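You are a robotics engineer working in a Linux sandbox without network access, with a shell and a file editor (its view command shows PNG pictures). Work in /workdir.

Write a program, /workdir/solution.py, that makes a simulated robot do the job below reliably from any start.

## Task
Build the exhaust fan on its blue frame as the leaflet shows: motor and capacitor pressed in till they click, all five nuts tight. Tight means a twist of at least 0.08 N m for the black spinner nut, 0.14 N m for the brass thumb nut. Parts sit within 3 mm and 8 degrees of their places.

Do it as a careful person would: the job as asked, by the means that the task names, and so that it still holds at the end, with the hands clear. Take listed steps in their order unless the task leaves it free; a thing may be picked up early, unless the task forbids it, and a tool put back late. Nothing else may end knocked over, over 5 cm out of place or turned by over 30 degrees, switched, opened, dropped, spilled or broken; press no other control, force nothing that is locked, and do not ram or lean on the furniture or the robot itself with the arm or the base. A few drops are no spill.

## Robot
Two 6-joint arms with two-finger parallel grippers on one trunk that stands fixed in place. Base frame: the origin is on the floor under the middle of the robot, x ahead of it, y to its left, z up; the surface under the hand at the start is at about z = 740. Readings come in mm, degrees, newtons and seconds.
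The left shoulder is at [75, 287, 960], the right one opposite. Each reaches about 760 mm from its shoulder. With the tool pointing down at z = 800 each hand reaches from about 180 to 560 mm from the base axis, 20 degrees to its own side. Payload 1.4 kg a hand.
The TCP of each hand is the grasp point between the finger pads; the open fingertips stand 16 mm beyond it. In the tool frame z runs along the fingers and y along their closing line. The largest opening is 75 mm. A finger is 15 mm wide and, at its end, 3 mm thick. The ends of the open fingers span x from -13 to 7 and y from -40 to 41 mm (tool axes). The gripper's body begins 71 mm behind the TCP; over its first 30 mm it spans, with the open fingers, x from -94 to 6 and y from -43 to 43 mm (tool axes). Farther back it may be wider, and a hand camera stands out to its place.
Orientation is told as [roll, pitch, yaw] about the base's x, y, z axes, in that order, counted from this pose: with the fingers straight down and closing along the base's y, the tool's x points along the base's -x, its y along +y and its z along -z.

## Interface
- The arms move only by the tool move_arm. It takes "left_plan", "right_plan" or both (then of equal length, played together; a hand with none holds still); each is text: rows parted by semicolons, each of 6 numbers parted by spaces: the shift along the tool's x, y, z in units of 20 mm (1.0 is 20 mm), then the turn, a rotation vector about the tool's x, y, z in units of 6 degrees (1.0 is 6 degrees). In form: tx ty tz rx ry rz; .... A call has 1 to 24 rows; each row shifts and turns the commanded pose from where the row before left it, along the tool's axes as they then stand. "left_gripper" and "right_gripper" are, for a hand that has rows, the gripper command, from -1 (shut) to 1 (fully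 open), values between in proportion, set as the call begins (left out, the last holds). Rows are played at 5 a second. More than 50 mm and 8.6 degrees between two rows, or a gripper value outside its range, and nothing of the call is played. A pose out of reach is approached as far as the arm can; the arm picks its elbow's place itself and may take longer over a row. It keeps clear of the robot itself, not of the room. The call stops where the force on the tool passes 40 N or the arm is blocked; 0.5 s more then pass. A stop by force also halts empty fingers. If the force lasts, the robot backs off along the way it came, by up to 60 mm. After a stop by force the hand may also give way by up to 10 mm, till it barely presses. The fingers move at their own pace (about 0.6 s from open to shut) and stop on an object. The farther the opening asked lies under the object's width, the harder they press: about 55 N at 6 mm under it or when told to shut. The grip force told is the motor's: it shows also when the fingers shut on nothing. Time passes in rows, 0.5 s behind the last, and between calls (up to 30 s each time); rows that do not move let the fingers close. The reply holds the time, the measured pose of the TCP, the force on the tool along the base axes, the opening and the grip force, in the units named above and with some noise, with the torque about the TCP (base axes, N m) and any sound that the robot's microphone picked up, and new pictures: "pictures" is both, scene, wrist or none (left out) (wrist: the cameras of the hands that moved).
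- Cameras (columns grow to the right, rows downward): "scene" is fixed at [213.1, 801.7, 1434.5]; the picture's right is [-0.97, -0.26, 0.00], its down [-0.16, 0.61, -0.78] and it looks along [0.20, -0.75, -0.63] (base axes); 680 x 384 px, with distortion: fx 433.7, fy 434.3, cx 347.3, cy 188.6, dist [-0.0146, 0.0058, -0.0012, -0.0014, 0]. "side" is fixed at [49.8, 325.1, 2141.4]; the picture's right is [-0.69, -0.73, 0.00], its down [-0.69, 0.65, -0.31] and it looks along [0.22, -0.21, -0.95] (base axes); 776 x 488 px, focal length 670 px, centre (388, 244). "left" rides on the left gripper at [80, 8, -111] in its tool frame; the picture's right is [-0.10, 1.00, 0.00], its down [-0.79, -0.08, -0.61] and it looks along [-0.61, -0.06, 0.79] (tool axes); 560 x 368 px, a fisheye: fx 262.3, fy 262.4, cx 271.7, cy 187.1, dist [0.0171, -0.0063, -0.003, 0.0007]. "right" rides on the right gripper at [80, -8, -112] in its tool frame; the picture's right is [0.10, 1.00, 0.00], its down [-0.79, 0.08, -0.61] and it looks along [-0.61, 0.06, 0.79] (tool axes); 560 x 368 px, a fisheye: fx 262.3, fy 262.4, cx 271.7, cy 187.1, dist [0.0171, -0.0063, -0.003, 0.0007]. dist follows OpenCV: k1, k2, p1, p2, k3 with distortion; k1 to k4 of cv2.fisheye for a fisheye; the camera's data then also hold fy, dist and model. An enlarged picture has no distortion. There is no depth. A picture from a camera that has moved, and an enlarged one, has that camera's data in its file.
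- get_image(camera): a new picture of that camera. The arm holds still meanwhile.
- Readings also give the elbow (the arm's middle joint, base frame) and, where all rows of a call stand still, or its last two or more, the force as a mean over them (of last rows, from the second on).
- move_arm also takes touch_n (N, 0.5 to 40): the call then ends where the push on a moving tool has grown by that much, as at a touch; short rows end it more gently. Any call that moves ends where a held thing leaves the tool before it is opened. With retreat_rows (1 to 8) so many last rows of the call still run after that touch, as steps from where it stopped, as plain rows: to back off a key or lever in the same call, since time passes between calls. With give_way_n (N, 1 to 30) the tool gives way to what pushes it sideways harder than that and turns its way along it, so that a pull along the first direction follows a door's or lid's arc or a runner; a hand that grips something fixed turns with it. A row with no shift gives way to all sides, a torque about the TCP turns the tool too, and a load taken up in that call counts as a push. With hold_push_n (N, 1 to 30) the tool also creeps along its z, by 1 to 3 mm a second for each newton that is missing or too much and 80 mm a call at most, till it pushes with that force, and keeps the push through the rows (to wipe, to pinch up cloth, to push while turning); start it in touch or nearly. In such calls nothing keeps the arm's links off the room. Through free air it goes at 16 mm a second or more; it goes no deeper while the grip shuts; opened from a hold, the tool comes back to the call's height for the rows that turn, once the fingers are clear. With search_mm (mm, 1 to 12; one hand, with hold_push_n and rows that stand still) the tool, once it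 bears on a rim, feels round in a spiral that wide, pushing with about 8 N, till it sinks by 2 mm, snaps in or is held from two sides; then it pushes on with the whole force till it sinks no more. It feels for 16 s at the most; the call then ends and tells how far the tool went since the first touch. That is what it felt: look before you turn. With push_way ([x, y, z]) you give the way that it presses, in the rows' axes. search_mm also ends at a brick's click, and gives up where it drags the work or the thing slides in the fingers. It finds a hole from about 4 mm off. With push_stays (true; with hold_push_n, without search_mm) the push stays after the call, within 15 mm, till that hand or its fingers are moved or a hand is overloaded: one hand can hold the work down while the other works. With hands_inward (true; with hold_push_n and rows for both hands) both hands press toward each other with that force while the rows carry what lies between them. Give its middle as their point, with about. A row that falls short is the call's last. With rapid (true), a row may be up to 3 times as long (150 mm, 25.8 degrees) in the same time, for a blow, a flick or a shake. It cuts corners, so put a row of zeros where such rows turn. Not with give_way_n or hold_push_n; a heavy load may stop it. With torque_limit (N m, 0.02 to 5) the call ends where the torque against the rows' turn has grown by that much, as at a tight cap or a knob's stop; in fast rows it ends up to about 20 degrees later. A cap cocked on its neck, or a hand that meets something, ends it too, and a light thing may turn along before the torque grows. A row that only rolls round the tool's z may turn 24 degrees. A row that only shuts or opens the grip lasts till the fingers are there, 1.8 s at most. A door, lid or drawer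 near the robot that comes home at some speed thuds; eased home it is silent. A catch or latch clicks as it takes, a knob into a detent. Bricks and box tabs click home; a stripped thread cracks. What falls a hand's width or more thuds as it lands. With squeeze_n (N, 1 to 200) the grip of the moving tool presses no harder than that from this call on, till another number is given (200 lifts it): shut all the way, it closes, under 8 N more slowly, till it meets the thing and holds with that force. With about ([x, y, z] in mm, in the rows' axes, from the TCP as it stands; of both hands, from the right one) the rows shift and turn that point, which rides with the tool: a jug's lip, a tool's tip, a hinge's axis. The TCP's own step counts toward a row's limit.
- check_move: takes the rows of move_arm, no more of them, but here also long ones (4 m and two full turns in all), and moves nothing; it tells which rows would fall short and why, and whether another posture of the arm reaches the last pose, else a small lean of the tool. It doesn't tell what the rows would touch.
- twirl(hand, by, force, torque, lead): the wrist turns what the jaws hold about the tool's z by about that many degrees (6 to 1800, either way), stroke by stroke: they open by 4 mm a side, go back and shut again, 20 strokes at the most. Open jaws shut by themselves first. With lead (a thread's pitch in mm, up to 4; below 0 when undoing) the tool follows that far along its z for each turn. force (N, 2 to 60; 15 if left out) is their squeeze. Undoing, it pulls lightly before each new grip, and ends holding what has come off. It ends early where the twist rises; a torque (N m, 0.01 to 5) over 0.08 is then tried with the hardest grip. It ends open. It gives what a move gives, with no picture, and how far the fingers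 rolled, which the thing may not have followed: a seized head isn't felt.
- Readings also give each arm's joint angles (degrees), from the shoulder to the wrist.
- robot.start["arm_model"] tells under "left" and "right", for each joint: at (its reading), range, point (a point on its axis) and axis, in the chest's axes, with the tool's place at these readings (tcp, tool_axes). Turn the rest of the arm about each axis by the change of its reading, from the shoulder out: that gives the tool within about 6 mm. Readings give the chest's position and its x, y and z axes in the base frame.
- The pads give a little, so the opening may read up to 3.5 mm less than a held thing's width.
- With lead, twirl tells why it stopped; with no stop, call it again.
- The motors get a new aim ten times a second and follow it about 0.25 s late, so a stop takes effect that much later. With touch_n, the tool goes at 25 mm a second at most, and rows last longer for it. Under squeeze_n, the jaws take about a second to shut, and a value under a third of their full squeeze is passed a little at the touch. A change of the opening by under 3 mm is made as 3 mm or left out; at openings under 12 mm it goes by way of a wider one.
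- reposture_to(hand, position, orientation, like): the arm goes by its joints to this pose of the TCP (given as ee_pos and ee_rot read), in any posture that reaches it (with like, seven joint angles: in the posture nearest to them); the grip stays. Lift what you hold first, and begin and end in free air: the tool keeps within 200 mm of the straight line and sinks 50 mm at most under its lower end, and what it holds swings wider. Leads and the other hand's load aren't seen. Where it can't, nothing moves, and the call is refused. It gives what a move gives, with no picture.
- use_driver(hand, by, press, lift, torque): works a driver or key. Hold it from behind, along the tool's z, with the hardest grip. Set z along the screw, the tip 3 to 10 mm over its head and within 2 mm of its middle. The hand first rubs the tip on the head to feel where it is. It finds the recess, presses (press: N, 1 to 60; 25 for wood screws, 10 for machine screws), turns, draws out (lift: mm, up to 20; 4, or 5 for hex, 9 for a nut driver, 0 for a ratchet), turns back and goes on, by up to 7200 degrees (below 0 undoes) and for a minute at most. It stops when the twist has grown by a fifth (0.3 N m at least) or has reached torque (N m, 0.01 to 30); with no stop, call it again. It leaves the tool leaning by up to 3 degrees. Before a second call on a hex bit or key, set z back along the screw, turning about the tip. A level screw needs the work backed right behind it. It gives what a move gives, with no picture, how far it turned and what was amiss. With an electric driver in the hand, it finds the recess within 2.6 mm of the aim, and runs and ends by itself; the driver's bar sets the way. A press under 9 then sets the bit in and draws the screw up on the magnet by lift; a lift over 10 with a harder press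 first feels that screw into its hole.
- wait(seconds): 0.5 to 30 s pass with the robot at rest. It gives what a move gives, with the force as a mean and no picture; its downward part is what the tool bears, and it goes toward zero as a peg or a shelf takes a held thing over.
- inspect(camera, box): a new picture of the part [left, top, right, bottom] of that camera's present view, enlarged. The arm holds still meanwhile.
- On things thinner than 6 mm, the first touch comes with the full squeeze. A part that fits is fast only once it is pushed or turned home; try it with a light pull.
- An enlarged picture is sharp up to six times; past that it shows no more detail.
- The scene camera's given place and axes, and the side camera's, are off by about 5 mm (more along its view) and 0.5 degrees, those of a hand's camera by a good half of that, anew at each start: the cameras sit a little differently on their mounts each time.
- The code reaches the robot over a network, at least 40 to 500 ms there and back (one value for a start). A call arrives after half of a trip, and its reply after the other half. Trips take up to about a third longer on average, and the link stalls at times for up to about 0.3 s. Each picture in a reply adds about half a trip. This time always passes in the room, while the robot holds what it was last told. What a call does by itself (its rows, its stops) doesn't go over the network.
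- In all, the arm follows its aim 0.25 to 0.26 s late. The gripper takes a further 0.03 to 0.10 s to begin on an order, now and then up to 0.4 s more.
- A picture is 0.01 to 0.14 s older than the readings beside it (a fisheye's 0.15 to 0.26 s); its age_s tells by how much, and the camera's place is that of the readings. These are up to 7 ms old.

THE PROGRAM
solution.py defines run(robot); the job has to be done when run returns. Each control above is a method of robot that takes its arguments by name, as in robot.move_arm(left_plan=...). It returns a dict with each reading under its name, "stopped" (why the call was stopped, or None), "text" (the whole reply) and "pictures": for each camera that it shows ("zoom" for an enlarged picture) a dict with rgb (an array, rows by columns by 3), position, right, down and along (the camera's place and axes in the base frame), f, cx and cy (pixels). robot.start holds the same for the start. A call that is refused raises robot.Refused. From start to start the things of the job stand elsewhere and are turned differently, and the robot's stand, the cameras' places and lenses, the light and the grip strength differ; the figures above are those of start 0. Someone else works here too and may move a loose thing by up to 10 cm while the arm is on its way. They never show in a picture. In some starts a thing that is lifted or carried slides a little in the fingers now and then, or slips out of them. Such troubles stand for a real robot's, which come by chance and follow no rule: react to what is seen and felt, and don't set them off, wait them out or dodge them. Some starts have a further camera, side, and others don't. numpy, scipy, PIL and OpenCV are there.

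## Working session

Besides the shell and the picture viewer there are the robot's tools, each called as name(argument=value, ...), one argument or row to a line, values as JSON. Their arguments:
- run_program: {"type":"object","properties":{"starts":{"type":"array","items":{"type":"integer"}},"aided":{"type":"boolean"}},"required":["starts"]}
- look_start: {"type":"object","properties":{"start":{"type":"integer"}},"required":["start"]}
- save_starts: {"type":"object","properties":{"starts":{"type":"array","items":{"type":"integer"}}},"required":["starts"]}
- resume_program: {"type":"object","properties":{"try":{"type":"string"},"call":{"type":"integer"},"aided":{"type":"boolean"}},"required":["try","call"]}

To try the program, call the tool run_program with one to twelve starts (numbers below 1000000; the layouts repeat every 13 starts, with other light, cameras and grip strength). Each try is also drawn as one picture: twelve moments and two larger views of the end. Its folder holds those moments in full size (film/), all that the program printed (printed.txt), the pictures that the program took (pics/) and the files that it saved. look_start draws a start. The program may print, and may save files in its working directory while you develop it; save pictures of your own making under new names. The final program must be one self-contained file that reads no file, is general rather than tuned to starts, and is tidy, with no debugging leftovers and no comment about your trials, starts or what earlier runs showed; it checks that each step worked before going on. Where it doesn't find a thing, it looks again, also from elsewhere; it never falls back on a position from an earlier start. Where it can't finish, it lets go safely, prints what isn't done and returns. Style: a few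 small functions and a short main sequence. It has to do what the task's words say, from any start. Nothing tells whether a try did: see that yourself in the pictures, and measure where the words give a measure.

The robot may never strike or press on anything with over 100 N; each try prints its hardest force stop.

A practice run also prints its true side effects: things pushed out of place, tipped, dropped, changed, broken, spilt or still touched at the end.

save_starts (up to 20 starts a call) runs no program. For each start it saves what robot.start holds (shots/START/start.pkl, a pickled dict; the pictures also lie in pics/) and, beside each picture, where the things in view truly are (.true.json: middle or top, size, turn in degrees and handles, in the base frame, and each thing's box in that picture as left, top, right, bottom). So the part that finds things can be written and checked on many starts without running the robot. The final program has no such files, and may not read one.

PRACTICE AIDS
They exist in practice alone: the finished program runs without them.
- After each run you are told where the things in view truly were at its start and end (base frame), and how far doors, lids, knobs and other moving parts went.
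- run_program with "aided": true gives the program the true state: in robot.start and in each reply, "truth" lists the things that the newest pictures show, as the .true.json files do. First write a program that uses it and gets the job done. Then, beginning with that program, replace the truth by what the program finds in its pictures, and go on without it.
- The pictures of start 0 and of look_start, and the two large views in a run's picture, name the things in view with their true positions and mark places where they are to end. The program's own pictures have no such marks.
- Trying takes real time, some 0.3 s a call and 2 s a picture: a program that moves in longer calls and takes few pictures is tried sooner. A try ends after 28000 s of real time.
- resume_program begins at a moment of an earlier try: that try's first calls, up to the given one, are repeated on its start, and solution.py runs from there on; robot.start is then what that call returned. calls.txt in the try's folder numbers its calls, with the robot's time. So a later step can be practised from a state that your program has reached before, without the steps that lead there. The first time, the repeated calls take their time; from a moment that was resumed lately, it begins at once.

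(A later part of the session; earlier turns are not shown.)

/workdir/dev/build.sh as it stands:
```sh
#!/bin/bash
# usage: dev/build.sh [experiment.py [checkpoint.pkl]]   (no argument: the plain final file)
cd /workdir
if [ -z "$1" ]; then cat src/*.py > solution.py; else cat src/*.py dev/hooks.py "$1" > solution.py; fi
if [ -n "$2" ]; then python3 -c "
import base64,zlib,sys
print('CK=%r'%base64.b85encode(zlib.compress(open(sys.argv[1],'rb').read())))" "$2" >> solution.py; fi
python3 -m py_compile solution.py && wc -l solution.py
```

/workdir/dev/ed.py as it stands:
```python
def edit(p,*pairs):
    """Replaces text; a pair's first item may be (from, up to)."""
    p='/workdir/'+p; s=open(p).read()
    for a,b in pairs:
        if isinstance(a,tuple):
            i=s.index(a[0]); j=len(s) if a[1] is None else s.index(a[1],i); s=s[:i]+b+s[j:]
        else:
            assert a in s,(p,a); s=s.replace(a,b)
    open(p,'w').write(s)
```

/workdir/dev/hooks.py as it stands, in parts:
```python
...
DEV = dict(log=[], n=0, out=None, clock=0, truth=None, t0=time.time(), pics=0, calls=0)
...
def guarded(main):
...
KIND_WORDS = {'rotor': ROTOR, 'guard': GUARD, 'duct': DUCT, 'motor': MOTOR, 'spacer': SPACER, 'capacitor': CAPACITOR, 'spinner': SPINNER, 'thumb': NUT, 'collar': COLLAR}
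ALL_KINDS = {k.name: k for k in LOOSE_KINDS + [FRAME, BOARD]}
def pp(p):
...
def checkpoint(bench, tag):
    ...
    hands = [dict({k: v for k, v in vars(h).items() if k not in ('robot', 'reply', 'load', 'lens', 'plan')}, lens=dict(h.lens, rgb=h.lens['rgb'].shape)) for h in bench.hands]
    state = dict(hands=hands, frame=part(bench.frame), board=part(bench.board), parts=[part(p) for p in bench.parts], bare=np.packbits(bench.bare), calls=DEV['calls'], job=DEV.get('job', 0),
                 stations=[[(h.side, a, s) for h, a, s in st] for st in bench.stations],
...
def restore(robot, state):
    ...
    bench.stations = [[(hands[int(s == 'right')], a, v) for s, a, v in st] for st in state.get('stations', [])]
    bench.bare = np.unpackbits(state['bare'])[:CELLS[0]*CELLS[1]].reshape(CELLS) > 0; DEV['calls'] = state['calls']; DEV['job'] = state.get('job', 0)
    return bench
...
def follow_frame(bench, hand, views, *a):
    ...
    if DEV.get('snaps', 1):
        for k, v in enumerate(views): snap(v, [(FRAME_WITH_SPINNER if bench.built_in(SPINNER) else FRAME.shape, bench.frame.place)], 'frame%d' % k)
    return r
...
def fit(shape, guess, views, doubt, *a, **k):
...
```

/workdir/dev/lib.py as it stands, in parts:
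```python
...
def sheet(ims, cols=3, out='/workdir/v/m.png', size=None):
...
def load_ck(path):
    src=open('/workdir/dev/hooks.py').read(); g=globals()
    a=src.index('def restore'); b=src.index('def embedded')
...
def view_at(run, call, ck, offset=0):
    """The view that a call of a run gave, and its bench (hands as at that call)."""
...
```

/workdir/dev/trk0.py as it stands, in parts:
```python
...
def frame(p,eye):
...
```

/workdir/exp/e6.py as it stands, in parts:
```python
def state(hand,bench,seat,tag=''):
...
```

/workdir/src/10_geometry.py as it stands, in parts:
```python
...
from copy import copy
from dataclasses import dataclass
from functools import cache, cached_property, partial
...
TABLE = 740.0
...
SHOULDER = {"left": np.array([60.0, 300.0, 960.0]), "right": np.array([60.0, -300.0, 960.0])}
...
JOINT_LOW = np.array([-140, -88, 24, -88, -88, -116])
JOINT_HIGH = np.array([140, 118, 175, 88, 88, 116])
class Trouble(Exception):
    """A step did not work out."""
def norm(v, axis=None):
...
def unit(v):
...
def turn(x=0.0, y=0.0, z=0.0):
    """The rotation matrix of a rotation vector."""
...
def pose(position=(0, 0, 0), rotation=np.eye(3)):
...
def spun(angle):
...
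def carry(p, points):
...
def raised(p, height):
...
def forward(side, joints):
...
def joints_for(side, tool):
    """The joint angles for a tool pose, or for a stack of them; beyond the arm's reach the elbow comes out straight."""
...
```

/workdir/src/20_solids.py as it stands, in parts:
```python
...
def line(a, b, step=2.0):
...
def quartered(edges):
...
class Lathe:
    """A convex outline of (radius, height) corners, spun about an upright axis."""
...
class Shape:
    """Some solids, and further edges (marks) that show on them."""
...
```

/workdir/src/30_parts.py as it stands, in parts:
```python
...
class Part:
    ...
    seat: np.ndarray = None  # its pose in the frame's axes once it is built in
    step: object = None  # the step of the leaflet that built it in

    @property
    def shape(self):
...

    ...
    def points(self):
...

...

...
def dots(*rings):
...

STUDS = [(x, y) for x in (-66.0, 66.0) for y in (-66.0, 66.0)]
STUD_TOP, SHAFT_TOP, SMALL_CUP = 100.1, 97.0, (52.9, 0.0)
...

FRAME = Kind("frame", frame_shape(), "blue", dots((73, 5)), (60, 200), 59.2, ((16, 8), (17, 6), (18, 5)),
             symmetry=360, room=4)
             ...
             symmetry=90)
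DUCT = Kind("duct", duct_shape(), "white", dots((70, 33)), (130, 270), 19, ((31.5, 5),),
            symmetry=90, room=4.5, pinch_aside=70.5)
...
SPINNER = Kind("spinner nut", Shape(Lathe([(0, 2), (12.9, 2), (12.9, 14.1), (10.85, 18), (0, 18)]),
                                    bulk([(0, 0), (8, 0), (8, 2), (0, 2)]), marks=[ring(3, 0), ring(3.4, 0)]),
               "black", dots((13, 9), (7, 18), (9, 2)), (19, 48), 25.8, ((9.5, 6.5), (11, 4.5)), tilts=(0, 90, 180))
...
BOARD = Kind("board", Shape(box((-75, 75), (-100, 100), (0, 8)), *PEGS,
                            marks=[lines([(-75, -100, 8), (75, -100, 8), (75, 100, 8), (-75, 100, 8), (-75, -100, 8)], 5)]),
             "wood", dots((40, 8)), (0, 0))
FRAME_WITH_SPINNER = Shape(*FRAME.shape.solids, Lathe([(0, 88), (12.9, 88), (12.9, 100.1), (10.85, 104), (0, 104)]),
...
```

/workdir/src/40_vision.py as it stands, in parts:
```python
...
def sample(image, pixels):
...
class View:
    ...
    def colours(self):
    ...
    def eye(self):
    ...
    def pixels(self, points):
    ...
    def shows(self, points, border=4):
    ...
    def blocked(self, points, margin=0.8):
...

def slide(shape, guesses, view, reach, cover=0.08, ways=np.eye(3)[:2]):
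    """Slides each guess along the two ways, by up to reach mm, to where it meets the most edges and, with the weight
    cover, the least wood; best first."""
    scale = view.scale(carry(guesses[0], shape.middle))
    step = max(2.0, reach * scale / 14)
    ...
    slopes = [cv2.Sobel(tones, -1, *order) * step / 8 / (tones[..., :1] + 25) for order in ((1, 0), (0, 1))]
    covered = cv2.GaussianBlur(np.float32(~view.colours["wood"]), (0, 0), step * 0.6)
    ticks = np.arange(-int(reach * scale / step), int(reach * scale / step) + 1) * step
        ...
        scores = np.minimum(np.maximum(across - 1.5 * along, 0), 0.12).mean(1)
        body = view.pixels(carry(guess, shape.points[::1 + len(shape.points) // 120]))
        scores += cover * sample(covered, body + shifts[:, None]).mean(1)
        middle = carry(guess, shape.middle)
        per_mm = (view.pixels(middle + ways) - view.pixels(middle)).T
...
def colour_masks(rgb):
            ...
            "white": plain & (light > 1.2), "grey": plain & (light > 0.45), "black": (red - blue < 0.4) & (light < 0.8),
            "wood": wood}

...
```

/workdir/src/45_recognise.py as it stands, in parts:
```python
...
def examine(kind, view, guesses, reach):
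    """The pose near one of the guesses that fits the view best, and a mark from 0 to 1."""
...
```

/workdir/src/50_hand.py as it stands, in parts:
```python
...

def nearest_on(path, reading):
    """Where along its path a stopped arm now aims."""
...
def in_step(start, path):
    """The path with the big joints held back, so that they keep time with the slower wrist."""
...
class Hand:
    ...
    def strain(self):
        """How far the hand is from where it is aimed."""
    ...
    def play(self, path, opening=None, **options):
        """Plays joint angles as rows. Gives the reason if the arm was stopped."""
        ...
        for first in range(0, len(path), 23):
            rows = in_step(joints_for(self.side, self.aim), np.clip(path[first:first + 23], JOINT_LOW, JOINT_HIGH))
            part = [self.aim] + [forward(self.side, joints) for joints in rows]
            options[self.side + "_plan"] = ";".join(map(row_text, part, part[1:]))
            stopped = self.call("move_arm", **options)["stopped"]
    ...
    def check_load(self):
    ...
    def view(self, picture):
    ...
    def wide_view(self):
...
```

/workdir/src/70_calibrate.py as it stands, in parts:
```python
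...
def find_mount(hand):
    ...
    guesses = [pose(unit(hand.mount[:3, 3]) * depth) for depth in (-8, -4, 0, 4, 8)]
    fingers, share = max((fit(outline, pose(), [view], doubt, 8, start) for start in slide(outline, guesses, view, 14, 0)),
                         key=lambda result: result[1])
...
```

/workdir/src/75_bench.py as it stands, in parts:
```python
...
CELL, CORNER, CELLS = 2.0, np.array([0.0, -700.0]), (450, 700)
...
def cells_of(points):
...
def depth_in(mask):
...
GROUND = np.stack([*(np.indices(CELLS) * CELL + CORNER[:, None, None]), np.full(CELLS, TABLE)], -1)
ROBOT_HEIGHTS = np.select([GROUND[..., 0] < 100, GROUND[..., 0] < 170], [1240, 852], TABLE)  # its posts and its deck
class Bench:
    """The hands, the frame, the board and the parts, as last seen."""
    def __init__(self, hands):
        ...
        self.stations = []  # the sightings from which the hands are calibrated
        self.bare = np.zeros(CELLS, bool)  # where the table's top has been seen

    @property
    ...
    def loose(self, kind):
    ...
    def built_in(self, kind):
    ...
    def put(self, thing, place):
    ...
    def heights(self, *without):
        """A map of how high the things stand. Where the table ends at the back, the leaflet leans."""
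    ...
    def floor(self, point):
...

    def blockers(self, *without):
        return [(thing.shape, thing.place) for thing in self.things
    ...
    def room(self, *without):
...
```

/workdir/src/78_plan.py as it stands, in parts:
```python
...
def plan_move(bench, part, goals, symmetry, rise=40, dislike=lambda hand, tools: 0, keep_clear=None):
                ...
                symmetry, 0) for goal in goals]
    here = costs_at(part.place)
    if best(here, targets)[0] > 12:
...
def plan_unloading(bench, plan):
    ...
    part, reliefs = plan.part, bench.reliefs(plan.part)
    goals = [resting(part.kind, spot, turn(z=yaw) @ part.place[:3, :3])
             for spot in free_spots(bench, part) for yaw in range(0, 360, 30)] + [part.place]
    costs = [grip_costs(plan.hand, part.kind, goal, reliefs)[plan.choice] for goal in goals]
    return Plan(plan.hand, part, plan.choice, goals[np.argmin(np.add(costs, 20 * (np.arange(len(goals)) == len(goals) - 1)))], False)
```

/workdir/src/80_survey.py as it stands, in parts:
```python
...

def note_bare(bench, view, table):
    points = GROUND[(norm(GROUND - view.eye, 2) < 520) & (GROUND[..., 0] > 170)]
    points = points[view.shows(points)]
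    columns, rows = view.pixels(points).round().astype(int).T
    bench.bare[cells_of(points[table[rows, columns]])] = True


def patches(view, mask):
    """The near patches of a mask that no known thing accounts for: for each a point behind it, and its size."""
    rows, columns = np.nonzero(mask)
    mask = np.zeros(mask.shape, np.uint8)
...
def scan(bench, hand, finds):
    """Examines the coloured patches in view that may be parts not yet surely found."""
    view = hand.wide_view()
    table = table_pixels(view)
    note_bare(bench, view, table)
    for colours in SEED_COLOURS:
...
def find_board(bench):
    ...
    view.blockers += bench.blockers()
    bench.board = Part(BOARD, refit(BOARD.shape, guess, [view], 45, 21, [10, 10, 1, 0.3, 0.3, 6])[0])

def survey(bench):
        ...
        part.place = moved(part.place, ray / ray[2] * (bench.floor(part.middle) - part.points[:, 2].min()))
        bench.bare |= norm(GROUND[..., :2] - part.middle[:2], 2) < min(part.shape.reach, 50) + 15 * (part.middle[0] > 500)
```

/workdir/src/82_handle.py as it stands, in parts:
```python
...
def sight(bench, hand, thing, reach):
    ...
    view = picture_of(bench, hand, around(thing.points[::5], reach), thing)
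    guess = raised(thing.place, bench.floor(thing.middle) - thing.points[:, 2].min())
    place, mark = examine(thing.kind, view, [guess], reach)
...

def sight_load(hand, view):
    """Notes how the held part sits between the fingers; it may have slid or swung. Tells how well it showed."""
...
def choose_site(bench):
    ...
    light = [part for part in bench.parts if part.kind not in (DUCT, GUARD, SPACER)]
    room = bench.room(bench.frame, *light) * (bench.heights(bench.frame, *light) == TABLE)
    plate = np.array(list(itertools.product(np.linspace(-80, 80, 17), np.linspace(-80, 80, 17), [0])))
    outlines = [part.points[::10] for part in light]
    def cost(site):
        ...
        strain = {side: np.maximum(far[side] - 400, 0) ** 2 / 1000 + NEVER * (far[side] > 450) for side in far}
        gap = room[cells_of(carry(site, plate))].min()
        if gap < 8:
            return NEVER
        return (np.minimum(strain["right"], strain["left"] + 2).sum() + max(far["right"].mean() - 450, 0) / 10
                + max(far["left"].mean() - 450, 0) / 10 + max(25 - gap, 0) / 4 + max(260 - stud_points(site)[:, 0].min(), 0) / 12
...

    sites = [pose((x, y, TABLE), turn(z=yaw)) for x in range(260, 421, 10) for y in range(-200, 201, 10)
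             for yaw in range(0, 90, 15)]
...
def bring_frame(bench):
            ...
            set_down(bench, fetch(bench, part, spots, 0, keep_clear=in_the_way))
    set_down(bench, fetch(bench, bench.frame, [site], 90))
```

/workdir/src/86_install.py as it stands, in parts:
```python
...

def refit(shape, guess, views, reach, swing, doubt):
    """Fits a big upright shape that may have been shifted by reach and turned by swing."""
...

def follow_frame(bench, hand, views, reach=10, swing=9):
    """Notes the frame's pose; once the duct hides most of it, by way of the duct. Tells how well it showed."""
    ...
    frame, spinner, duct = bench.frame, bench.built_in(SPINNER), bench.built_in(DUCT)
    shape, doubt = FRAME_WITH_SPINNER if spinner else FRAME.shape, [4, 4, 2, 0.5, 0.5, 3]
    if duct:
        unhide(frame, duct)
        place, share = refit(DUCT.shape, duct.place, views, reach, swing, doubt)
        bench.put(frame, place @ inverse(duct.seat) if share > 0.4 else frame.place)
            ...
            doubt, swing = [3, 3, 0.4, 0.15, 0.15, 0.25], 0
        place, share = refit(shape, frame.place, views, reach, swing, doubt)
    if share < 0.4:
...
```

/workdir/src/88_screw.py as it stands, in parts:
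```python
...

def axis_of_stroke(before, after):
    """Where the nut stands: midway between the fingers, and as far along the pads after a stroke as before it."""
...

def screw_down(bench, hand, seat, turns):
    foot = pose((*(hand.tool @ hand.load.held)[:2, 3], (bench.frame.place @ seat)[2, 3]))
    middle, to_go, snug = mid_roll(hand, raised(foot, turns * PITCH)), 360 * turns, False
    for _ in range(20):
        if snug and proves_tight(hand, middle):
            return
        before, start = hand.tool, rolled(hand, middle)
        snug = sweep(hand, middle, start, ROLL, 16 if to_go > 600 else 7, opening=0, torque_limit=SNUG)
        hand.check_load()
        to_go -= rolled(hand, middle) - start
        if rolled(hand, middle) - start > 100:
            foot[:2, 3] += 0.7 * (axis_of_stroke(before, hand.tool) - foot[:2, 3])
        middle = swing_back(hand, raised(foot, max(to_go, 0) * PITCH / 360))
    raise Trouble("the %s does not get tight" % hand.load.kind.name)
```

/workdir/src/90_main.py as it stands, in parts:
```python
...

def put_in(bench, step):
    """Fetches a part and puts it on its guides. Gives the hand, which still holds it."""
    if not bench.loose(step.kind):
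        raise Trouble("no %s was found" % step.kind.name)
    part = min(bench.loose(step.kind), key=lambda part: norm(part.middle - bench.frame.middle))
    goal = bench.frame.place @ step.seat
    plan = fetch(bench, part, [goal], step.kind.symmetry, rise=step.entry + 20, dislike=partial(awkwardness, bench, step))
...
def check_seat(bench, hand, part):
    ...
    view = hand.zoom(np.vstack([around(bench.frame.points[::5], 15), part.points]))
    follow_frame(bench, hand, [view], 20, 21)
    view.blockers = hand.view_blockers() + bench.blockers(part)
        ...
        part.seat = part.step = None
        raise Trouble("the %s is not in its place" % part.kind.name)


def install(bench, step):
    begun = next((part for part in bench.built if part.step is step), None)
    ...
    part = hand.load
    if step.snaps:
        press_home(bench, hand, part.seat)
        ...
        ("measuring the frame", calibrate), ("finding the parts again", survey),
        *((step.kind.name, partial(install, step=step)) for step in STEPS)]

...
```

```bash
cd /workdir && python3 - <<'EOF'
import sys; sys.path.insert(0,'dev')
from ed import edit
edit('src/40_vision.py',
('''def slide(shape, guesses, view, reach, cover=0.08, ways=np.eye(3)[:2]):
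    """Slides each guess along the two ways, by up to reach mm, to where it meets the most edges and, with the weight
    cover, the least wood; best first."""
''','''def slide(shape, guesses, view, reach, colour="thing", paint=None, ways=np.eye(3)[:2]):
    """Slides each guess along the two ways, by up to reach mm, to where it meets the most edges and its paint (or all
    its points) the most of the colour; best first."""
'''),
("np.float32(~view.colours[\"wood\"])","np.float32(view.colours[colour])"),
("""        body = view.pixels(carry(guess, shape.points[::1 + len(shape.points) // 120]))
        scores += cover * sample(covered, body + shifts[:, None]).mean(1)
""","""        body, weight = (shape.points[::1 + len(shape.points) // 120], 0.08) if paint is None else (paint, 0.2)
        scores += weight * sample(covered, view.pixels(carry(guess, body)) + shifts[:, None]).mean(1)
"""),
('''"wood": wood}''','''"wood": wood, "thing": ~wood, "any": light > 0}'''))
edit('src/70_calibrate.py',("slide(outline, guesses, view, 14, 0)",'slide(outline, guesses, view, 14, "any")'))
edit('src/30_parts.py',
("from dataclasses","from dataclasses") if 0 else ("STUDS = [",'''def border(z):
    return quartered(line([77, -72, z], [77, 72, z], 6))[:, :3]


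STUDS = ['''),
('dots((73, 5))','border(5)'),('dots((70, 33))','border(33)'),
(("FRAME_WITH_SPINNER","LOOSE_KINDS"),'''SPINNER_ON_SHAFT = Lathe([(0, 88), (12.9, 88), (12.9, 100.1), (10.85, 104), (0, 104)])
FRAME_WITH_SPINNER = replace(FRAME, shape=Shape(*FRAME.shape.solids, SPINNER_ON_SHAFT, marks=FRAME.shape.marks))
'''),
('"wood", dots((40, 8))','"any", dots((40, 8))'))
edit('src/10_geometry.py',("import dataclass","import dataclass, replace"))
edit('src/86_install.py',
(("def refit","def follow_frame"), '''def refit(kind, guess, views, reach, swing, doubt):
    """Fits a big upright thing that may have been shifted by reach and turned by swing."""
    def slid(place, reach, swing, step):
        guesses = [place @ spun(yaw) for yaw in np.arange(-swing, swing + 0.1, step)]
        return slide(kind.shape, guesses, views[0], reach, kind.colour, kind.paint)

    best = fit(kind.shape, guess, views, doubt, 12)
    for coarse in slid(guess, reach, swing, 3)[:4] if best[1] < 0.65 else []:
        for fine in slid(coarse, 6 + reach / 10, min(swing, 4.5), 1.5)[:2]:
            rough = fit(kind.shape, fine, views, 2 * np.array(doubt), 14)[0]
            best = max(best, fit(kind.shape, rough, views, doubt, 8), key=lambda result: result[1])
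    return best


'''),
("shape, doubt = FRAME_WITH_SPINNER if spinner else FRAME.shape,","kind, doubt = FRAME_WITH_SPINNER if spinner else FRAME,"),
("refit(DUCT.shape,","refit(DUCT,"),("refit(shape, frame.place","refit(kind, frame.place"))
edit('src/80_survey.py',("refit(BOARD.shape,","refit(BOARD,"))
edit('dev/hooks.py',("FRAME_WITH_SPINNER if bench.built_in(SPINNER) else FRAME.shape","(FRAME_WITH_SPINNER if bench.built_in(SPINNER) else FRAME).shape"))
edit('dev/t15.py',("refit(DUCT.shape","refit(DUCT"))
EOF
python3 dev/t15.py
```

```text
v1205 17 20 0.41 [ -6.6  13.5   1.3   0.1  -0.3 -12.2] 1.2s
v1205 17 45 0.67 [-19.   16.5   1.3   0.3  -0.4 -12.1] 1.3s
v1205 17 120 0.37 [ -5.5  13.3   1.5   0.1  -0.2 -12.1] 1.7s
v1211 17 20 0.67 [-21.7  14.9   0.4   0.2  -0.  -12.1] 1.4s
v1211 17 45 0.68 [-21.6  14.9   0.3   0.2  -0.  -12.1] 1.4s
v1211 17 120 0.69 [-21.6  14.9   0.1   0.2  -0.1 -12.1] 1.8s
v1215 17 20 0.68 [-19.6  12.3  -0.4  -0.3  -0.4 -11.9] 1.2s
v1215 17 45 0.67 [-19.5  12.2  -0.4  -0.3  -0.4 -11.9] 1.3s
v1215 17 120 0.67 [-19.6  12.2  -0.4  -0.3  -0.4 -11.9] 1.7s
v1219 17 20 0.63 [-18.4  15.7  -1.    0.1  -0.2 -12. ] 1.4s
v1219 17 45 0.64 [-18.4  15.7  -1.    0.1  -0.2 -12. ] 1.5s
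v1219 17 120 0.63 [-18.4  15.7  -1.    0.1  -0.2 -12. ] 1.8s
v1223 17 20 0.65 [-19.6  12.5  -0.9  -0.1  -0.4 -12.1] 1.3s
v1223 17 45 0.65 [-19.6  12.5  -0.9  -0.1  -0.4 -12.1] 1.3s
v1223 17 120 0.65 [-19.6  12.5  -0.9  -0.1  -0.4 -12.1] 1.7s
v1227 17 20 0.64 [-21.5  15.4  -1.    0.3  -0.5 -12.1] 1.3s
v1227 17 45 0.62 [-21.7  15.4  -0.6   0.3  -0.4 -12.1] 1.3s
v1227 17 120 0.63 [-21.6  15.4  -0.7   0.3  -0.5 -12.1] 1.7s
```

```bash
cd /workdir && python3 - <<'EOF'
import json,glob,numpy as np
for s in range(53):
    T=[]
    for f in glob.glob(f'shots/{s}/pics/*.true.json'): T+=json.load(open(f))['things']
    sp=np.array([t['centre'] for t in T if 'spacer' in t['name']]); fr=[t['centre'] for t in T if 'frame' in t['name']]; du=[t['centre'] for t in T if 'duct' in t['name']]
    if s<26: print(s, sp.mean(0).round()[:2], fr[0][:2] if fr else None, du[0][:2] if du else None)
EOF
cat dev/t5.py
```

```text
0 [ 368. -160.] [466.0, 63.0] [375.0, 307.0]
1 [ 353. -129.] [456.0, 104.0] [307.0, 321.0]
2 [ 468. -210.] [584.0, 14.0] [386.0, 310.0]
3 [ 374. -141.] [468.0, 115.0] [310.0, 339.0]
4 [ 418. -260.] [521.0, -34.0] [392.0, 157.0]
5 [404. -57.] [573.0, 98.0] [377.0, 337.0]
6 [ 402. -149.] [560.0, 68.0] [346.0, 373.0]
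7 [ 368. -210.] [546.0, 68.0] [299.0, 235.0]
8 [ 368. -110.] [462.0, 103.0] [312.0, 366.0]
9 [ 368. -110.] [503.0, 143.0] [326.0, 343.0]
10 [380. -53.] [447.0, 184.0] [322.0, 415.0]
11 [ 368. -160.] [471.0, 65.0] [295.0, 302.0]
12 [ 418. -210.] [528.0, 42.0] [374.0, 242.0]
13 [ 368. -160.] [466.0, 63.0] [375.0, 307.0]
14 [ 353. -129.] [456.0, 104.0] [307.0, 321.0]
15 [ 468. -210.] [584.0, 14.0] [386.0, 310.0]
16 [ 374. -141.] [468.0, 115.0] [310.0, 339.0]
17 [ 418. -260.] [521.0, -34.0] [392.0, 157.0]
18 [404. -57.] [573.0, 98.0] [377.0, 337.0]
19 [ 402. -149.] [560.0, 68.0] [346.0, 373.0]
20 [ 368. -210.] [546.0, 68.0] [299.0, 235.0]
21 [ 368. -110.] [462.0, 103.0] [312.0, 366.0]
22 [ 368. -110.] [503.0, 143.0] [326.0, 343.0]
23 [380. -52.] [447.0, 184.0] [322.0, 415.0]
24 [ 368. -160.] [471.0, 65.0] [294.0, 302.0]
25 [ 418. -210.] [528.0, 42.0] [374.0, 242.0]
"""Offline planning test on all layouts from truth."""
import sys; sys.path.insert(0,'/workdir/dev')
from lib import *
import json,glob
K={'rotor':ROTOR,'guard':GUARD,'duct':DUCT,'motor':MOTOR,'spacer':SPACER,'capacitor':CAPACITOR,'spinner':SPINNER,'thumb':NUT,'collar':COLLAR}
class R: pass
def bench_of(s,rng):
    r=R(); r.start=pickle.load(open(f'shots/{s}/start.pkl','rb')); hands=[Hand(r,x) for x in('left','right')]
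    T={}
    for f in glob.glob(f'shots/{s}/pics/*.true.json'):
        for t in json.load(open(f))['things']: T[(t['name'],tuple(t['centre']))]=t
    T=list(T.values()); t=[t for t in T if 'frame' in t['name']][0]
    b=Bench(hands,pose((t['centre'][0]-5,t['centre'][1],TABLE),turn(z=t['yaw'])))
    for t in T:
        k=[K[w] for w in K if w in t['name']]
        if not k: continue
        k=k[0]; c=np.array(t['centre'])-[5,0,0]
        p=pose((*c[:2],t['foot_top_z'][0]),turn(z=t['yaw']))
        if t['tilt']>20: p=resting(k,np.r_[c[:2],TABLE],turn(z=rng.uniform(0,360))@turn(y=90))
        b.parts.append(Part(k,p))
    row=np.array([p.place[:3,3] for p in b.loose(SPACER)])
    b.board=Part(BOARD,pose((row[:,0].mean()-45,row[:,1].mean(),TABLE)))
    b.bare=(GROUND[...,0]>row[:,0].mean()-165)&(GROUND[...,0]<620)&(abs(GROUND[...,1])<350)
    return b
if __name__=='__main__':
  for s in map(int,sys.argv[1:]):
    b=bench_of(s,np.random.default_rng(s)); t=time.time(); site=choose_site(b); print(s,len(b.parts),'site',site[:2,3],bearing(site[:,0]).round(),[p.kind.name for p in b.parts if covers(site,p.points,12).any()],{k:norm((stud_points(site)-SHOULDER[k])[:,:2],1).round() for k in SHOULDER},'%.1fs'%(time.time()-t))
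```

```bash
cd /workdir && python3 - <<'EOF'
import sys; sys.path.insert(0,'dev')
from ed import edit
edit('src/30_parts.py',("    step: object = None  # the step of the leaflet that built it in\n","    step: object = None  # the step of the leaflet that built it in\n    done: bool = False\n"))
edit('src/50_hand.py',
('''def nearest_on''','''def too_long(path, rapid):
    """Whether a step between these poses is more than a row can do."""
    changes = np.array(list(map(change_to, path, path[1:]))) / (3 if rapid else 1)
    return norm(changes[:, :3], 1).max() > 49 or norm(changes[:, 3:], 1).max() > 8.4


def halved(start, path):
    return [joints for a, b in zip([start, *path], path) for joints in ((a + b) / 2, b)]


def nearest_on'''),
('''            rows = in_step(joints_for(self.side, self.aim), np.clip(path[first:first + 23], JOINT_LOW, JOINT_HIGH))
            part = [self.aim] + [forward(self.side, joints) for joints in rows]
''','''            start = joints_for(self.side, self.aim)
            rows = in_step(start, np.clip(path[first:first + 23], JOINT_LOW, JOINT_HIGH))
            part = [self.aim] + [forward(self.side, joints) for joints in rows]
            if too_long(part, options.get("rapid")) and len(path) < 400:
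                return self.play(halved(start, path[first:]), **options)
'''))
edit('src/75_bench.py',
("        self.bare = np.zeros(CELLS, bool)  # where the table's top has been seen\n",
 '''        self.site = None  # where the frame is to stand
        self.votes = np.zeros(CELLS, int)  # how much more often each cell was seen to be the table's top than not

    @property
    def bare(self):
        return self.votes > 0
'''),
('''    def blockers(self''','''    def grounded(self, thing):
        """The thing's pose, put right in height so that it rests on what is under it."""
        return raised(thing.place, self.floor(thing.middle) - thing.points[:, 2].min())

    def blockers(self'''))
edit('src/78_plan.py',("here = costs_at(part.place)","here = costs_at(bench.grounded(part) if part.seat is None else part.place)"),
(("    goals = [resting(part.kind, spot, turn(z=yaw) @ part.place[:3, :3])",None),'''    goals = [resting(part.kind, spot, turn(z=yaw) @ part.place[:3, :3])
             for spot in free_spots(bench, part) for yaw in range(0, 360, 30)]
    goal = min([bench.grounded(part)] + goals, key=lambda goal: grip_costs(plan.hand, part.kind, goal, reliefs)[plan.choice])
    return replace(plan, goal=goal, final=False)
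'''))
edit('src/80_survey.py',
(("def note_bare","def patches"),'''def note_bare(bench, view, table):
    near = (norm(GROUND - view.eye, 2) < 520) & ((GROUND - view.eye) @ view.camera[:3, 2] > 0.5 * norm(GROUND - view.eye, 2))
    points = GROUND[near & (ROBOT_HEIGHTS == TABLE)]
    points = points[view.shows(points)]
    points = points[~view.blocked(points, 3)]
    columns, rows = view.pixels(points).round().astype(int).T
    bench.votes[cells_of(points)] += np.where(table[rows, columns], 1, -1)


'''),
("        bench.bare |= norm(GROUND[..., :2] - part.middle[:2], 2) < min(part.shape.reach, 50) + 15 * (part.middle[0] > 500)\n",
 "        if part.middle[0] > 500:  # the leaflet is not where a part lies\n            bench.votes[norm(GROUND[..., :2] - part.middle[:2], 2) < min(part.shape.reach, 50) + 15] = 9\n"))
edit('src/82_handle.py',
(("    guess = raised(thing.place, bench.floor","def sight_load"),'''    place, mark = None, 0
    for height in (0, -5, 5):
        if mark < 0.55:
            found = examine(thing.kind, view, [raised(bench.grounded(thing), height)], reach)
            place, mark = found if found[1] > mark else (place, mark)
    if mark > 0.35:
        bench.put(thing, place)
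    return mark > 0.35


'''),
('''    room = bench.room(bench.frame, *light) * (bench.heights(bench.frame, *light) == TABLE)
''','''    room, inland = (depth_in(mask) * CELL for mask in (bench.heights(bench.frame, *light) == TABLE, bench.bare))
'''),
('''        gap = room[cells_of(carry(site, plate))].min()
        if gap < 8:
''','''        gap, footing = room[cells_of(carry(site, plate))].min(), inland[cells_of(stud_points(site))].min()
        if gap < 8 or footing < 8:
'''),
(("        return (np.minimum(strain","\n    sites = "),'''        return (np.minimum(strain["right"], strain["left"] + 2).sum() + sum(max(far[side].mean() - 450, 0) for side in far) / 10
                + max(25 - gap, 0) / 4 + max(45 - footing, 0) ** 2 / 100 + max(260 - stud_points(site)[:, 0].min(), 0) / 12
                + sum(2 * covers(site, outline, 12).any() for outline in outlines))
'''),
("for x in range(260, 421, 10) for y","for x in range(260, 421, 5) for y"),
("    set_down(bench, fetch(bench, bench.frame, [site], 90))\n","    plan = fetch(bench, bench.frame, [site], 90)\n    set_down(bench, plan)\n    bench.site = plan.goal\n"))
edit('src/88_screw.py',
(("def axis_of_stroke",None),'''def screw_down(bench, hand, seat, turns):
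    """Turns the held nut till it is tight. While it runs freely, it leads the frame gently back to its site."""
    foot = pose((*(hand.tool @ hand.load.held)[:2, 3], (bench.frame.place @ seat)[2, 3]))
    strayed = ((bench.frame.place - bench.site) @ seat)[:2, 3]
    middle, to_go, snug = mid_roll(hand, raised(foot, turns * PITCH)), 360 * turns, False
    for _ in range(20):
        if snug and proves_tight(hand, middle):
            return
        start, free = rolled(hand, middle), to_go > 600
        snug = sweep(hand, middle, start, ROLL, 16 if free else 7, opening=0, torque_limit=SNUG)
        hand.check_load()
        to_go -= rolled(hand, middle) - start
        if free and norm(strayed) > 3:
            foot[:2, 3] -= 1.5 * unit(strayed)
            strayed -= 1.5 * unit(strayed)
        middle = swing_back(hand, raised(foot, max(to_go, 0) * PITCH / 360))
    raise Trouble("the %s does not get tight" % hand.load.kind.name)
'''))
edit('src/90_main.py',
('''def put_in(bench, step):
    """Fetches a part and puts it on its guides. Gives the hand, which still holds it."""
    if not bench.loose(step.kind):
        raise Trouble("no %s was found" % step.kind.name)
    part = min(bench.loose(step.kind), key=lambda part: norm(part.middle - bench.frame.middle))
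''','''def next_step(bench, kind):
    """Of the empty places for a kind of part, the one that is hardest to reach."""
    empty = [step for step in STEPS if step.kind is kind and all(part.step is not step for part in bench.built)]
    return max(empty, key=lambda step: min(norm((bench.frame.place @ step.seat)[:3, 3] - at) for at in SHOULDER.values()))


def put_in(bench, step):
    """Fetches a part and puts it on its guides. Gives the hand, which still holds it."""
    if not bench.loose(step.kind):
        raise Trouble("no %s was found" % step.kind.name)
    part = min(bench.loose(step.kind), key=lambda part: norm(part.middle - bench.frame.middle))
'''),
("follow_frame(bench, hand, [view], 20, 21)","follow_frame(bench, hand, [view], 45, 24)"),
("""        raise Trouble("the %s is not in its place" % part.kind.name)
""","""        raise Trouble("the %s is not in its place" % part.kind.name)
    part.done = True
"""),
(("def install","    if step.snaps:"),'''def install(bench, kind):
    begun = next((part for part in bench.built if not part.done), None)
    if begun and not (begun.step.snaps or begun.step.screws):
        return check_seat(bench, look_with_nearer_hand(bench, begun.middle, 330), begun)
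    hand = take_hold_again(bench, begun) if begun else put_in(bench, next_step(bench, kind))
    part, step = hand.load, hand.load.step
'''),
("partial(install, step=step)","partial(install, kind=step.kind)"))
edit('dev/hooks.py',
("bare=np.packbits(bench.bare)","votes=bench.votes.clip(-100, 100).astype(np.int8), site=bench.site"),
("bench.bare = np.unpackbits(state['bare'])[:CELLS[0]*CELLS[1]].reshape(CELLS) > 0;","bench.site = state.get('site'); bench.votes = (state['votes'] if 'votes' in state else np.unpackbits(state['bare'])[:CELLS[0]*CELLS[1]].reshape(CELLS)).astype(int);"))
edit('dev/t5.py',("    b=Bench(hands,pose((t['centre'][0]-5,t['centre'][1],TABLE),turn(z=t['yaw'])))","    b=Bench(hands); b.frame.place=pose((t['centre'][0],t['centre'][1],TABLE),turn(z=t['yaw']))"),
("-[5,0,0]",""),("b.bare=(GROUND[...,0]>row[:,0].mean()-165)&(GROUND[...,0]<620)&(abs(GROUND[...,1])<350)","b.votes=1*((GROUND[...,0]>row[:,0].mean()-177)&(GROUND[...,0]<620)&(abs(GROUND[...,1])<350))"))
EOF
python3 dev/t5.py 0 1 2 3 4 5 6 7 8 9 10 11 12
cat > dev/t16.py <<'EOF'
exec(open('/workdir/dev/lib.py').read())
ims=[]
for run,ck,last in (('040_start2','ck_95_j2.pkl',95),('040_start1','ck_105_j2.pkl',105)):
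    L=pickle.load(open('/workdir/runs/%s/log.pkl'%run,'rb')); B=load_ck('/workdir/runs/%s/%s'%(run,ck)); B.votes[:]=0
    for c in range(43,last):
        if L[c-1][0]=='get_image':
            v,b,h=view_at(run,c,ck); t=time.time(); note_bare(B,v,table_pixels(v)); print(round(time.time()-t,1),end=' ')
    h=B.heights(); im=np.zeros(CELLS+(3,),np.uint8); im[B.bare]=(60,120,160); im[(h>741)]=(im[h>741]*0.5+(100,60,0)).astype(np.uint8)
    for x in range(100,900,100): im[int(x/CELL),::3]=255
    for y in range(-600,601,100): im[::3,int((y+700)/CELL)]=255
    ims.append(im[::-1,::-1][40:400,60:640].copy()); print(pp(choose_site(B)))
sheet(ims,2)
EOF
python3 dev/t16.py
```

```text
0 15 site [325.  50.] 0.0 ['rotor'] {'left': array([373., 271., 458., 379.]), 'right': array([347., 461., 436., 532.])} 0.9s
1 15 site [295.  80.] 0.0 ['collar', 'rotor'] {'left': array([332., 229., 415., 338.]), 'right': array([357., 477., 435., 538.])} 0.7s
2 15 site [375.   0.] 0.0 ['rotor'] {'left': array([443., 342., 528., 447.]), 'right': array([342., 443., 447., 528.])} 0.6s
3 15 site [310.  70.] 0.0 ['rotor', 'thumb nut'] {'left': array([349., 246., 433., 356.]), 'right': array([355., 473., 438., 538.])} 0.7s
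4 15 site [345. -30.] 0.0 ['rotor'] {'left': array([453., 343., 529., 439.]), 'right': array([299., 401., 406., 486.])} 0.6s
5 15 site [330. 150.] 0.0 ['rotor'] {'left': array([297., 221., 399., 346.]), 'right': array([435., 555., 510., 616.])} 0.6s
6 15 site [330.  60.] 0.0 ['rotor'] {'left': array([368., 268., 454., 378.]), 'right': array([358., 472., 446., 543.])} 0.8s
7 15 site [325.   0.] 0.0 ['collar', 'rotor', 'thumb nut'] {'left': array([417., 307., 493., 405.]), 'right': array([307., 417., 405., 493.])} 0.7s
8 15 site [335. 120.] 0.0 ['rotor'] {'left': array([323., 238., 420., 360.]), 'right': array([411., 529., 492., 594.])} 0.7s
9 15 site [320. 100.] 0.0 ['rotor'] {'left': array([329., 236., 421., 352.]), 'right': array([386., 505., 467., 569.])} 0.7s
10 15 site [325. 150.] 0.0 ['rotor'] {'left': array([294., 216., 395., 341.]), 'right': array([433., 553., 507., 613.])} 0.7s
11 15 site [325.  60.] 75.0 ['rotor'] {'left': array([447., 341., 396., 270.]), 'right': array([418., 363., 534., 492.])} 0.7s
12 15 site [345.   0.] 0.0 ['rotor', 'capacitor'] {'left': array([427., 320., 507., 422.]), 'right': array([320., 427., 422., 507.])} 0.6s
0.2 0.1 0.1 0.1 0.1 0.1 0.1 0.1 0.1 [375.0 0.0 740.0|t0.0 b0 y0.0]
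0.1 0.1 0.1 0.1 0.1 0.1 0.1 0.1 0.1 [310.0 70.0 740.0|t0.0 b0 y0.0]
```

View /workdir/v/m.png

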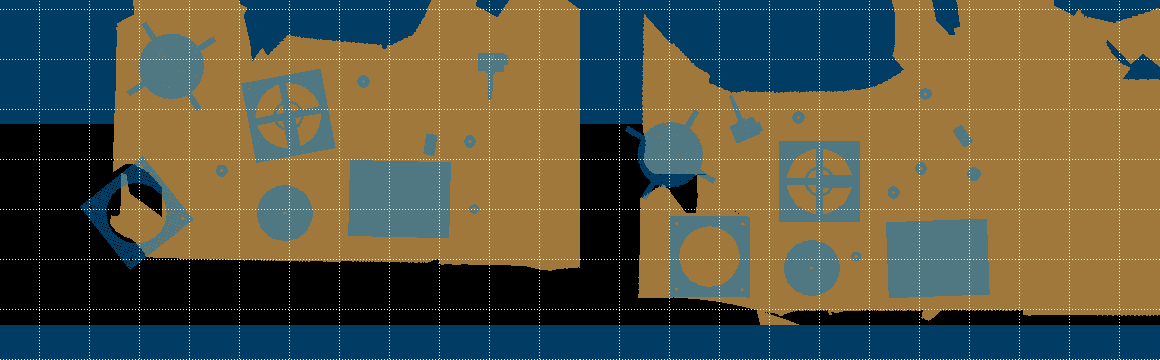

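```bash
cd /workdir && python3 - <<'EOF'
import sys; sys.path.insert(0,'dev')
from ed import edit
edit('src/80_survey.py',("    view = hand.wide_view()\n    table","    view = hand.wide_view()\n    view.blockers += bench.blockers()\n    table"))
EOF
cat > exp/e11.py <<'EOF'
DEV['patience']=5
run=guarded(whole)
EOF
cat > dev/sum.sh <<'EOF'
#!/bin/bash
# usage: dev/sum.sh RUN  - the short story of a try
grep -E "PLAN|TROUBLE|FAILED|SITE|TOOK|MISS|END|Error|left the tool" /workdir/runs/$1/dev.txt | sed -E 's/ j \[.*//; s/ \[.(whole|run|persevere).*//; s/\|t[0-9.]+ b-?[0-9]+ y[-0-9.]+//g; s/ w [0-9.]+//; s/ F \[.*//; s/\.[0-9]([] ])/\1/g' | cut -c1-${2:-130}
EOF
chmod +x dev/sum.sh; dev/build.sh exp/e11.py
```

```text
2186 solution.py
```

run_program(
  starts=[4,7,18,22],
  aided=true,
)

```text
start 4: the program ran to its end; ended at 221 s after 100 calls; force stops 0; side effects: none; picture: runs/041_start4/film.png
truly, at the start (base frame, mm): blue exhaust fan frame middle [521.0, -34.0, 791.0], turned -91.0 degrees; yellow shaft collar middle [265.0, -224.0, 746.0], turned -147.0 degrees; small red rotor middle [334.0, -19.0, 755.0], turned -22.0 degrees; cream duct ring middle [392.0, 157.0, 756.0], turned -94.0 degrees; small black guard middle [598.0, 176.0, 759.0], turned -1.0 degrees; long spacer middle [418.0, -185.0, 786.0], turned 90.0 degrees; long spacer middle [418.0, -235.0, 786.0], turned 90.0 degrees; long spacer middle [418.0, -285.0, 786.0], turned 90.0 degrees; long spacer middle [418.0, -335.0, 786.0], turned 90.0 degrees; small grey motor middle [520.0, -200.0, 762.0], turned -42.0 degrees; small round capacitor middle [694.0, -295.0, 750.0], turned -148.0 degrees; black spinner nut middle [638.0, -165.0, 749.0], turned 99.0 degrees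; brass thumb nut middle [499.0, -354.0, 747.0], turned -90.0 degrees; brass thumb nut middle [565.0, -284.0, 747.0], turned 91.0 degrees; brass thumb nut middle [285.0, -176.0, 751.0], turned -87.0 degrees; brass thumb nut middle [456.0, -283.0, 750.0], turned 138.0 degrees
truly, at the end (base frame, mm): blue exhaust fan frame middle [521.0, -34.0, 791.0], turned -91.0 degrees; yellow shaft collar middle [265.0, -224.0, 746.0], turned -147.0 degrees; small red rotor middle [334.0, -19.0, 755.0], turned -22.0 degrees; cream duct ring middle [392.0, 157.0, 756.0], turned -94.0 degrees; small black guard middle [598.0, 176.0, 759.0], turned -1.0 degrees; long spacer middle [418.0, -185.0, 786.0], turned 90.0 degrees; long spacer middle [418.0, -235.0, 786.0], turned 90.0 degrees; long spacer middle [418.0, -285.0, 786.0], turned 90.0 degrees; long spacer middle [418.0, -335.0, 786.0], turned 90.0 degrees; small grey motor middle [520.0, -200.0, 762.0], turned -42.0 degrees; small round capacitor middle [694.0, -295.0, 750.0], turned -148.0 degrees; black spinner nut middle [638.0, -165.0, 749.0], turned 99.0 degrees; brass thumb nut middle [499.0, -354.0, 747.0], turned -90.0 degrees; brass thumb nut middle [565.0, -284.0, 747.0], turned 91.0 degrees; brass thumb nut middle [285.0, -176.0, 751.0], turned -87.0 degrees; brass thumb nut middle [456.0, -283.0, 750.0], turned 138.0 degrees
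best
    return min(options(start, targets), key=lambda option: option[0])
ValueError: min() iterable argument is empty

start 7: the program ran to its end; ended at 2208 s after 1155 calls; force stops 0; side effects: none; picture: runs/041_start7/film.png
truly, at the start (base frame, mm): blue exhaust fan frame middle [546.0, 68.0, 791.0], turned -175.0 degrees; yellow shaft collar middle [278.0, -67.0, 746.0], turned -161.0 degrees; small red rotor middle [286.0, 26.0, 755.0], turned -78.0 degrees; cream duct ring middle [299.0, 235.0, 756.0], turned -102.0 degrees; small black guard middle [537.0, 312.0, 759.0], turned 152.0 degrees; long spacer middle [368.0, -135.0, 786.0], turned 90.0 degrees; long spacer middle [368.0, -185.0, 786.0], turned 90.0 degrees; long spacer middle [368.0, -235.0, 786.0], turned 90.0 degrees; long spacer middle [368.0, -285.0, 786.0], turned 90.0 degrees; small grey motor middle [575.0, -89.0, 762.0], turned -95.0 degrees; small round capacitor middle [608.0, -304.0, 750.0], turned -32.0 degrees; black spinner nut middle [463.0, -206.0, 749.0], turned 110.0 degrees; brass thumb nut middle [392.0, -13.0, 747.0], turned -123.0 degrees; brass thumb nut middle [551.0, -276.0, 747.0], turned 97.0 degrees; brass thumb nut middle [445.0, -72.0, 747.0], turned 54.0 degrees; brass thumb nut middle [232.0, -217.0, 747.0], turned -11.0 degrees
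truly, at the end (base frame, mm): blue exhaust fan frame middle [325.0, -3.0, 791.0], turned 91.0 degrees; yellow shaft collar middle [325.0, -4.0, 791.0], turned -162.0 degrees; small red rotor middle [323.0, -5.0, 812.0], turned 153.0 degrees; cream duct ring middle [324.0, -4.0, 808.0], turned -89.0 degrees; small black guard middle [324.0, -4.0, 844.0], turned -179.0 degrees; long spacer middle [390.0, 63.0, 784.0], turned 80.0 degrees; long spacer middle [391.0, -68.0, 784.0], turned 120.0 degrees; long spacer middle [257.0, 62.0, 784.0], turned 69.0 degrees; long spacer middle [259.0, -70.0, 784.0], turned -15.0 degrees; small grey motor middle [330.0, -3.0, 792.0], turned 91.0 degrees; small round capacitor middle [324.0, 50.0, 766.0], turned -81.0 degrees; black spinner nut middle [325.0, -3.0, 836.0], turned -69.0 degrees; brass thumb nut middle [391.0, -69.0, 835.0], turned 97.0 degrees; brass thumb nut middle [259.0, -70.0, 835.0], turned 89.0 degrees; brass thumb nut middle [390.0, 63.0, 835.0], turned 83.0 degrees; brass thumb nut middle [258.0, 62.0, 835.0], turned -107.0 degrees
The fan is built.
['#204 the left arm was stopped on its way: stopped in ro']

start 18: the program ran to its end; ended at 2269 s after 1155 calls; force stops 0; side effects: none; picture: runs/041_start18/film.png
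truly, at the start (base frame, mm): blue exhaust fan frame middle [573.0, 98.0, 791.0], turned -88.0 degrees; yellow shaft collar middle [495.0, -161.0, 746.0], turned -15.0 degrees; small red rotor middle [340.0, 130.0, 755.0], turned 174.0 degrees; cream duct ring middle [377.0, 337.0, 756.0], turned -176.0 degrees; small black guard middle [582.0, 344.0, 759.0], turned -105.0 degrees; long spacer middle [397.0, 18.0, 786.0], turned 95.0 degrees; long spacer middle [402.0, -32.0, 786.0], turned 95.0 degrees; long spacer middle [406.0, -82.0, 786.0], turned 95.0 degrees; long spacer middle [410.0, -131.0, 786.0], turned 95.0 degrees; small grey motor middle [606.0, -101.0, 762.0], turned -137.0 degrees; small round capacitor middle [485.0, -17.0, 750.0], turned 82.0 degrees; black spinner nut middle [503.0, -74.0, 749.0], turned -29.0 degrees; brass thumb nut middle [530.0, -295.0, 747.0], turned -151.0 degrees; brass thumb nut middle [324.0, 30.0, 755.0], turned 69.0 degrees; brass thumb nut middle [504.0, -232.0, 747.0], turned -126.0 degrees; brass thumb nut middle [310.0, -42.0, 755.0], turned -44.0 degrees
truly, at the end (base frame, mm): blue exhaust fan frame middle [348.0, 150.0, 791.0], turned 0.0 degrees; yellow shaft collar middle [348.0, 149.0, 791.0], turned 56.0 degrees; small red rotor middle [350.0, 151.0, 812.0], turned -34.0 degrees; cream duct ring middle [348.0, 151.0, 808.0], turned -180.0 degrees; small black guard middle [347.0, 150.0, 844.0], turned -180.0 degrees; long spacer middle [414.0, 84.0, 784.0], turned 106.0 degrees; long spacer middle [414.0, 216.0, 784.0], turned 69.0 degrees; long spacer middle [282.0, 84.0, 784.0], turned 107.0 degrees; long spacer middle [281.0, 215.0, 784.0], turned 60.0 degrees; small grey motor middle [348.0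, 145.0, 792.0], turned 0.0 degrees; small round capacitor middle [401.0, 150.0, 766.0], turned -25.0 degrees; black spinner nut middle [348.0, 150.0, 836.0], turned -120.0 degrees; brass thumb nut middle [282.0, 216.0, 835.0], turned 119.0 degrees; brass thumb nut middle [414.0, 84.0, 835.0], turned 174.0 degrees; brass thumb nut middle [282.0, 84.0, 835.0], turned 115.0 degrees; brass thumb nut middle [414.0, 216.0, 835.0], turned -158.0 degrees
The fan is built.
['#449 the right arm was stopped on its way: stopped in r', '#757 the duct is not where it was']

start 22: the program ran to its end; ended at 1789 s after 1012 calls; force stops 0; side effects: none; picture: runs/041_start22/film.png
truly, at the start (base frame, mm): blue exhaust fan frame middle [503.0, 143.0, 791.0], turned -81.0 degrees; yellow shaft collar middle [462.0, -62.0, 746.0], turned -167.0 degrees; small red rotor middle [314.0, 130.0, 755.0], turned 102.0 degrees; cream duct ring middle [326.0, 343.0, 756.0], turned 81.0 degrees; small black guard middle [550.0, 386.0, 759.0], turned -120.0 degrees; long spacer middle [368.0, -35.0, 786.0], turned 90.0 degrees; long spacer middle [368.0, -85.0, 786.0], turned 90.0 degrees; long spacer middle [368.0, -135.0, 786.0], turned 90.0 degrees; long spacer middle [368.0, -185.0, 786.0], turned 90.0 degrees; small grey motor middle [577.0, -34.0, 762.0], turned -151.0 degrees; small round capacitor middle [532.0, -75.0, 750.0], turned -21.0 degrees; black spinner nut middle [410.0, -246.0, 749.0], turned -137.0 degrees; brass thumb nut middle [295.0, -138.0, 755.0], turned 8.0 degrees; brass thumb nut middle [499.0, -13.0, 747.0], turned -108.0 degrees; brass thumb nut middle [457.0, -123.0, 747.0], turned -177.0 degrees; brass thumb nut middle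 [235.0, -170.0, 747.0], turned -178.0 degrees
truly, at the end (base frame, mm): blue exhaust fan frame middle [308.0, 100.0, 791.0], turned -1.0 degrees; yellow shaft collar middle [307.0, 100.0, 791.0], turned -158.0 degrees; small red rotor middle [306.0, 101.0, 812.0], turned 109.0 degrees; cream duct ring middle [307.0, 100.0, 808.0], turned 89.0 degrees; small black guard middle [307.0, 101.0, 844.0], turned 179.0 degrees; long spacer middle [373.0, 34.0, 784.0], turned 88.0 degrees; long spacer middle [375.0, 166.0, 784.0], turned 65.0 degrees; long spacer middle [241.0, 36.0, 784.0], turned 62.0 degrees; long spacer middle [243.0, 167.0, 784.0], turned 68.0 degrees; small grey motor middle [308.0, 95.0, 792.0], turned 0.0 degrees; small round capacitor middle [361.0, 100.0, 766.0], turned -49.0 degrees; black spinner nut middle [308.0, 100.0, 836.0], turned 102.0 degrees; brass thumb nut middle [375.0, 165.0, 835.0], turned 179.0 degrees; brass thumb nut middle [373.0, 33.0, 835.0], turned 107.0 degrees; brass thumb nut middle [241.0, 35.0, 835.0], turned 167.0 degrees; brass thumb nut middle [243.0, 167.0, 835.0], turned 86.0 degrees
The fan is built.
[]
```

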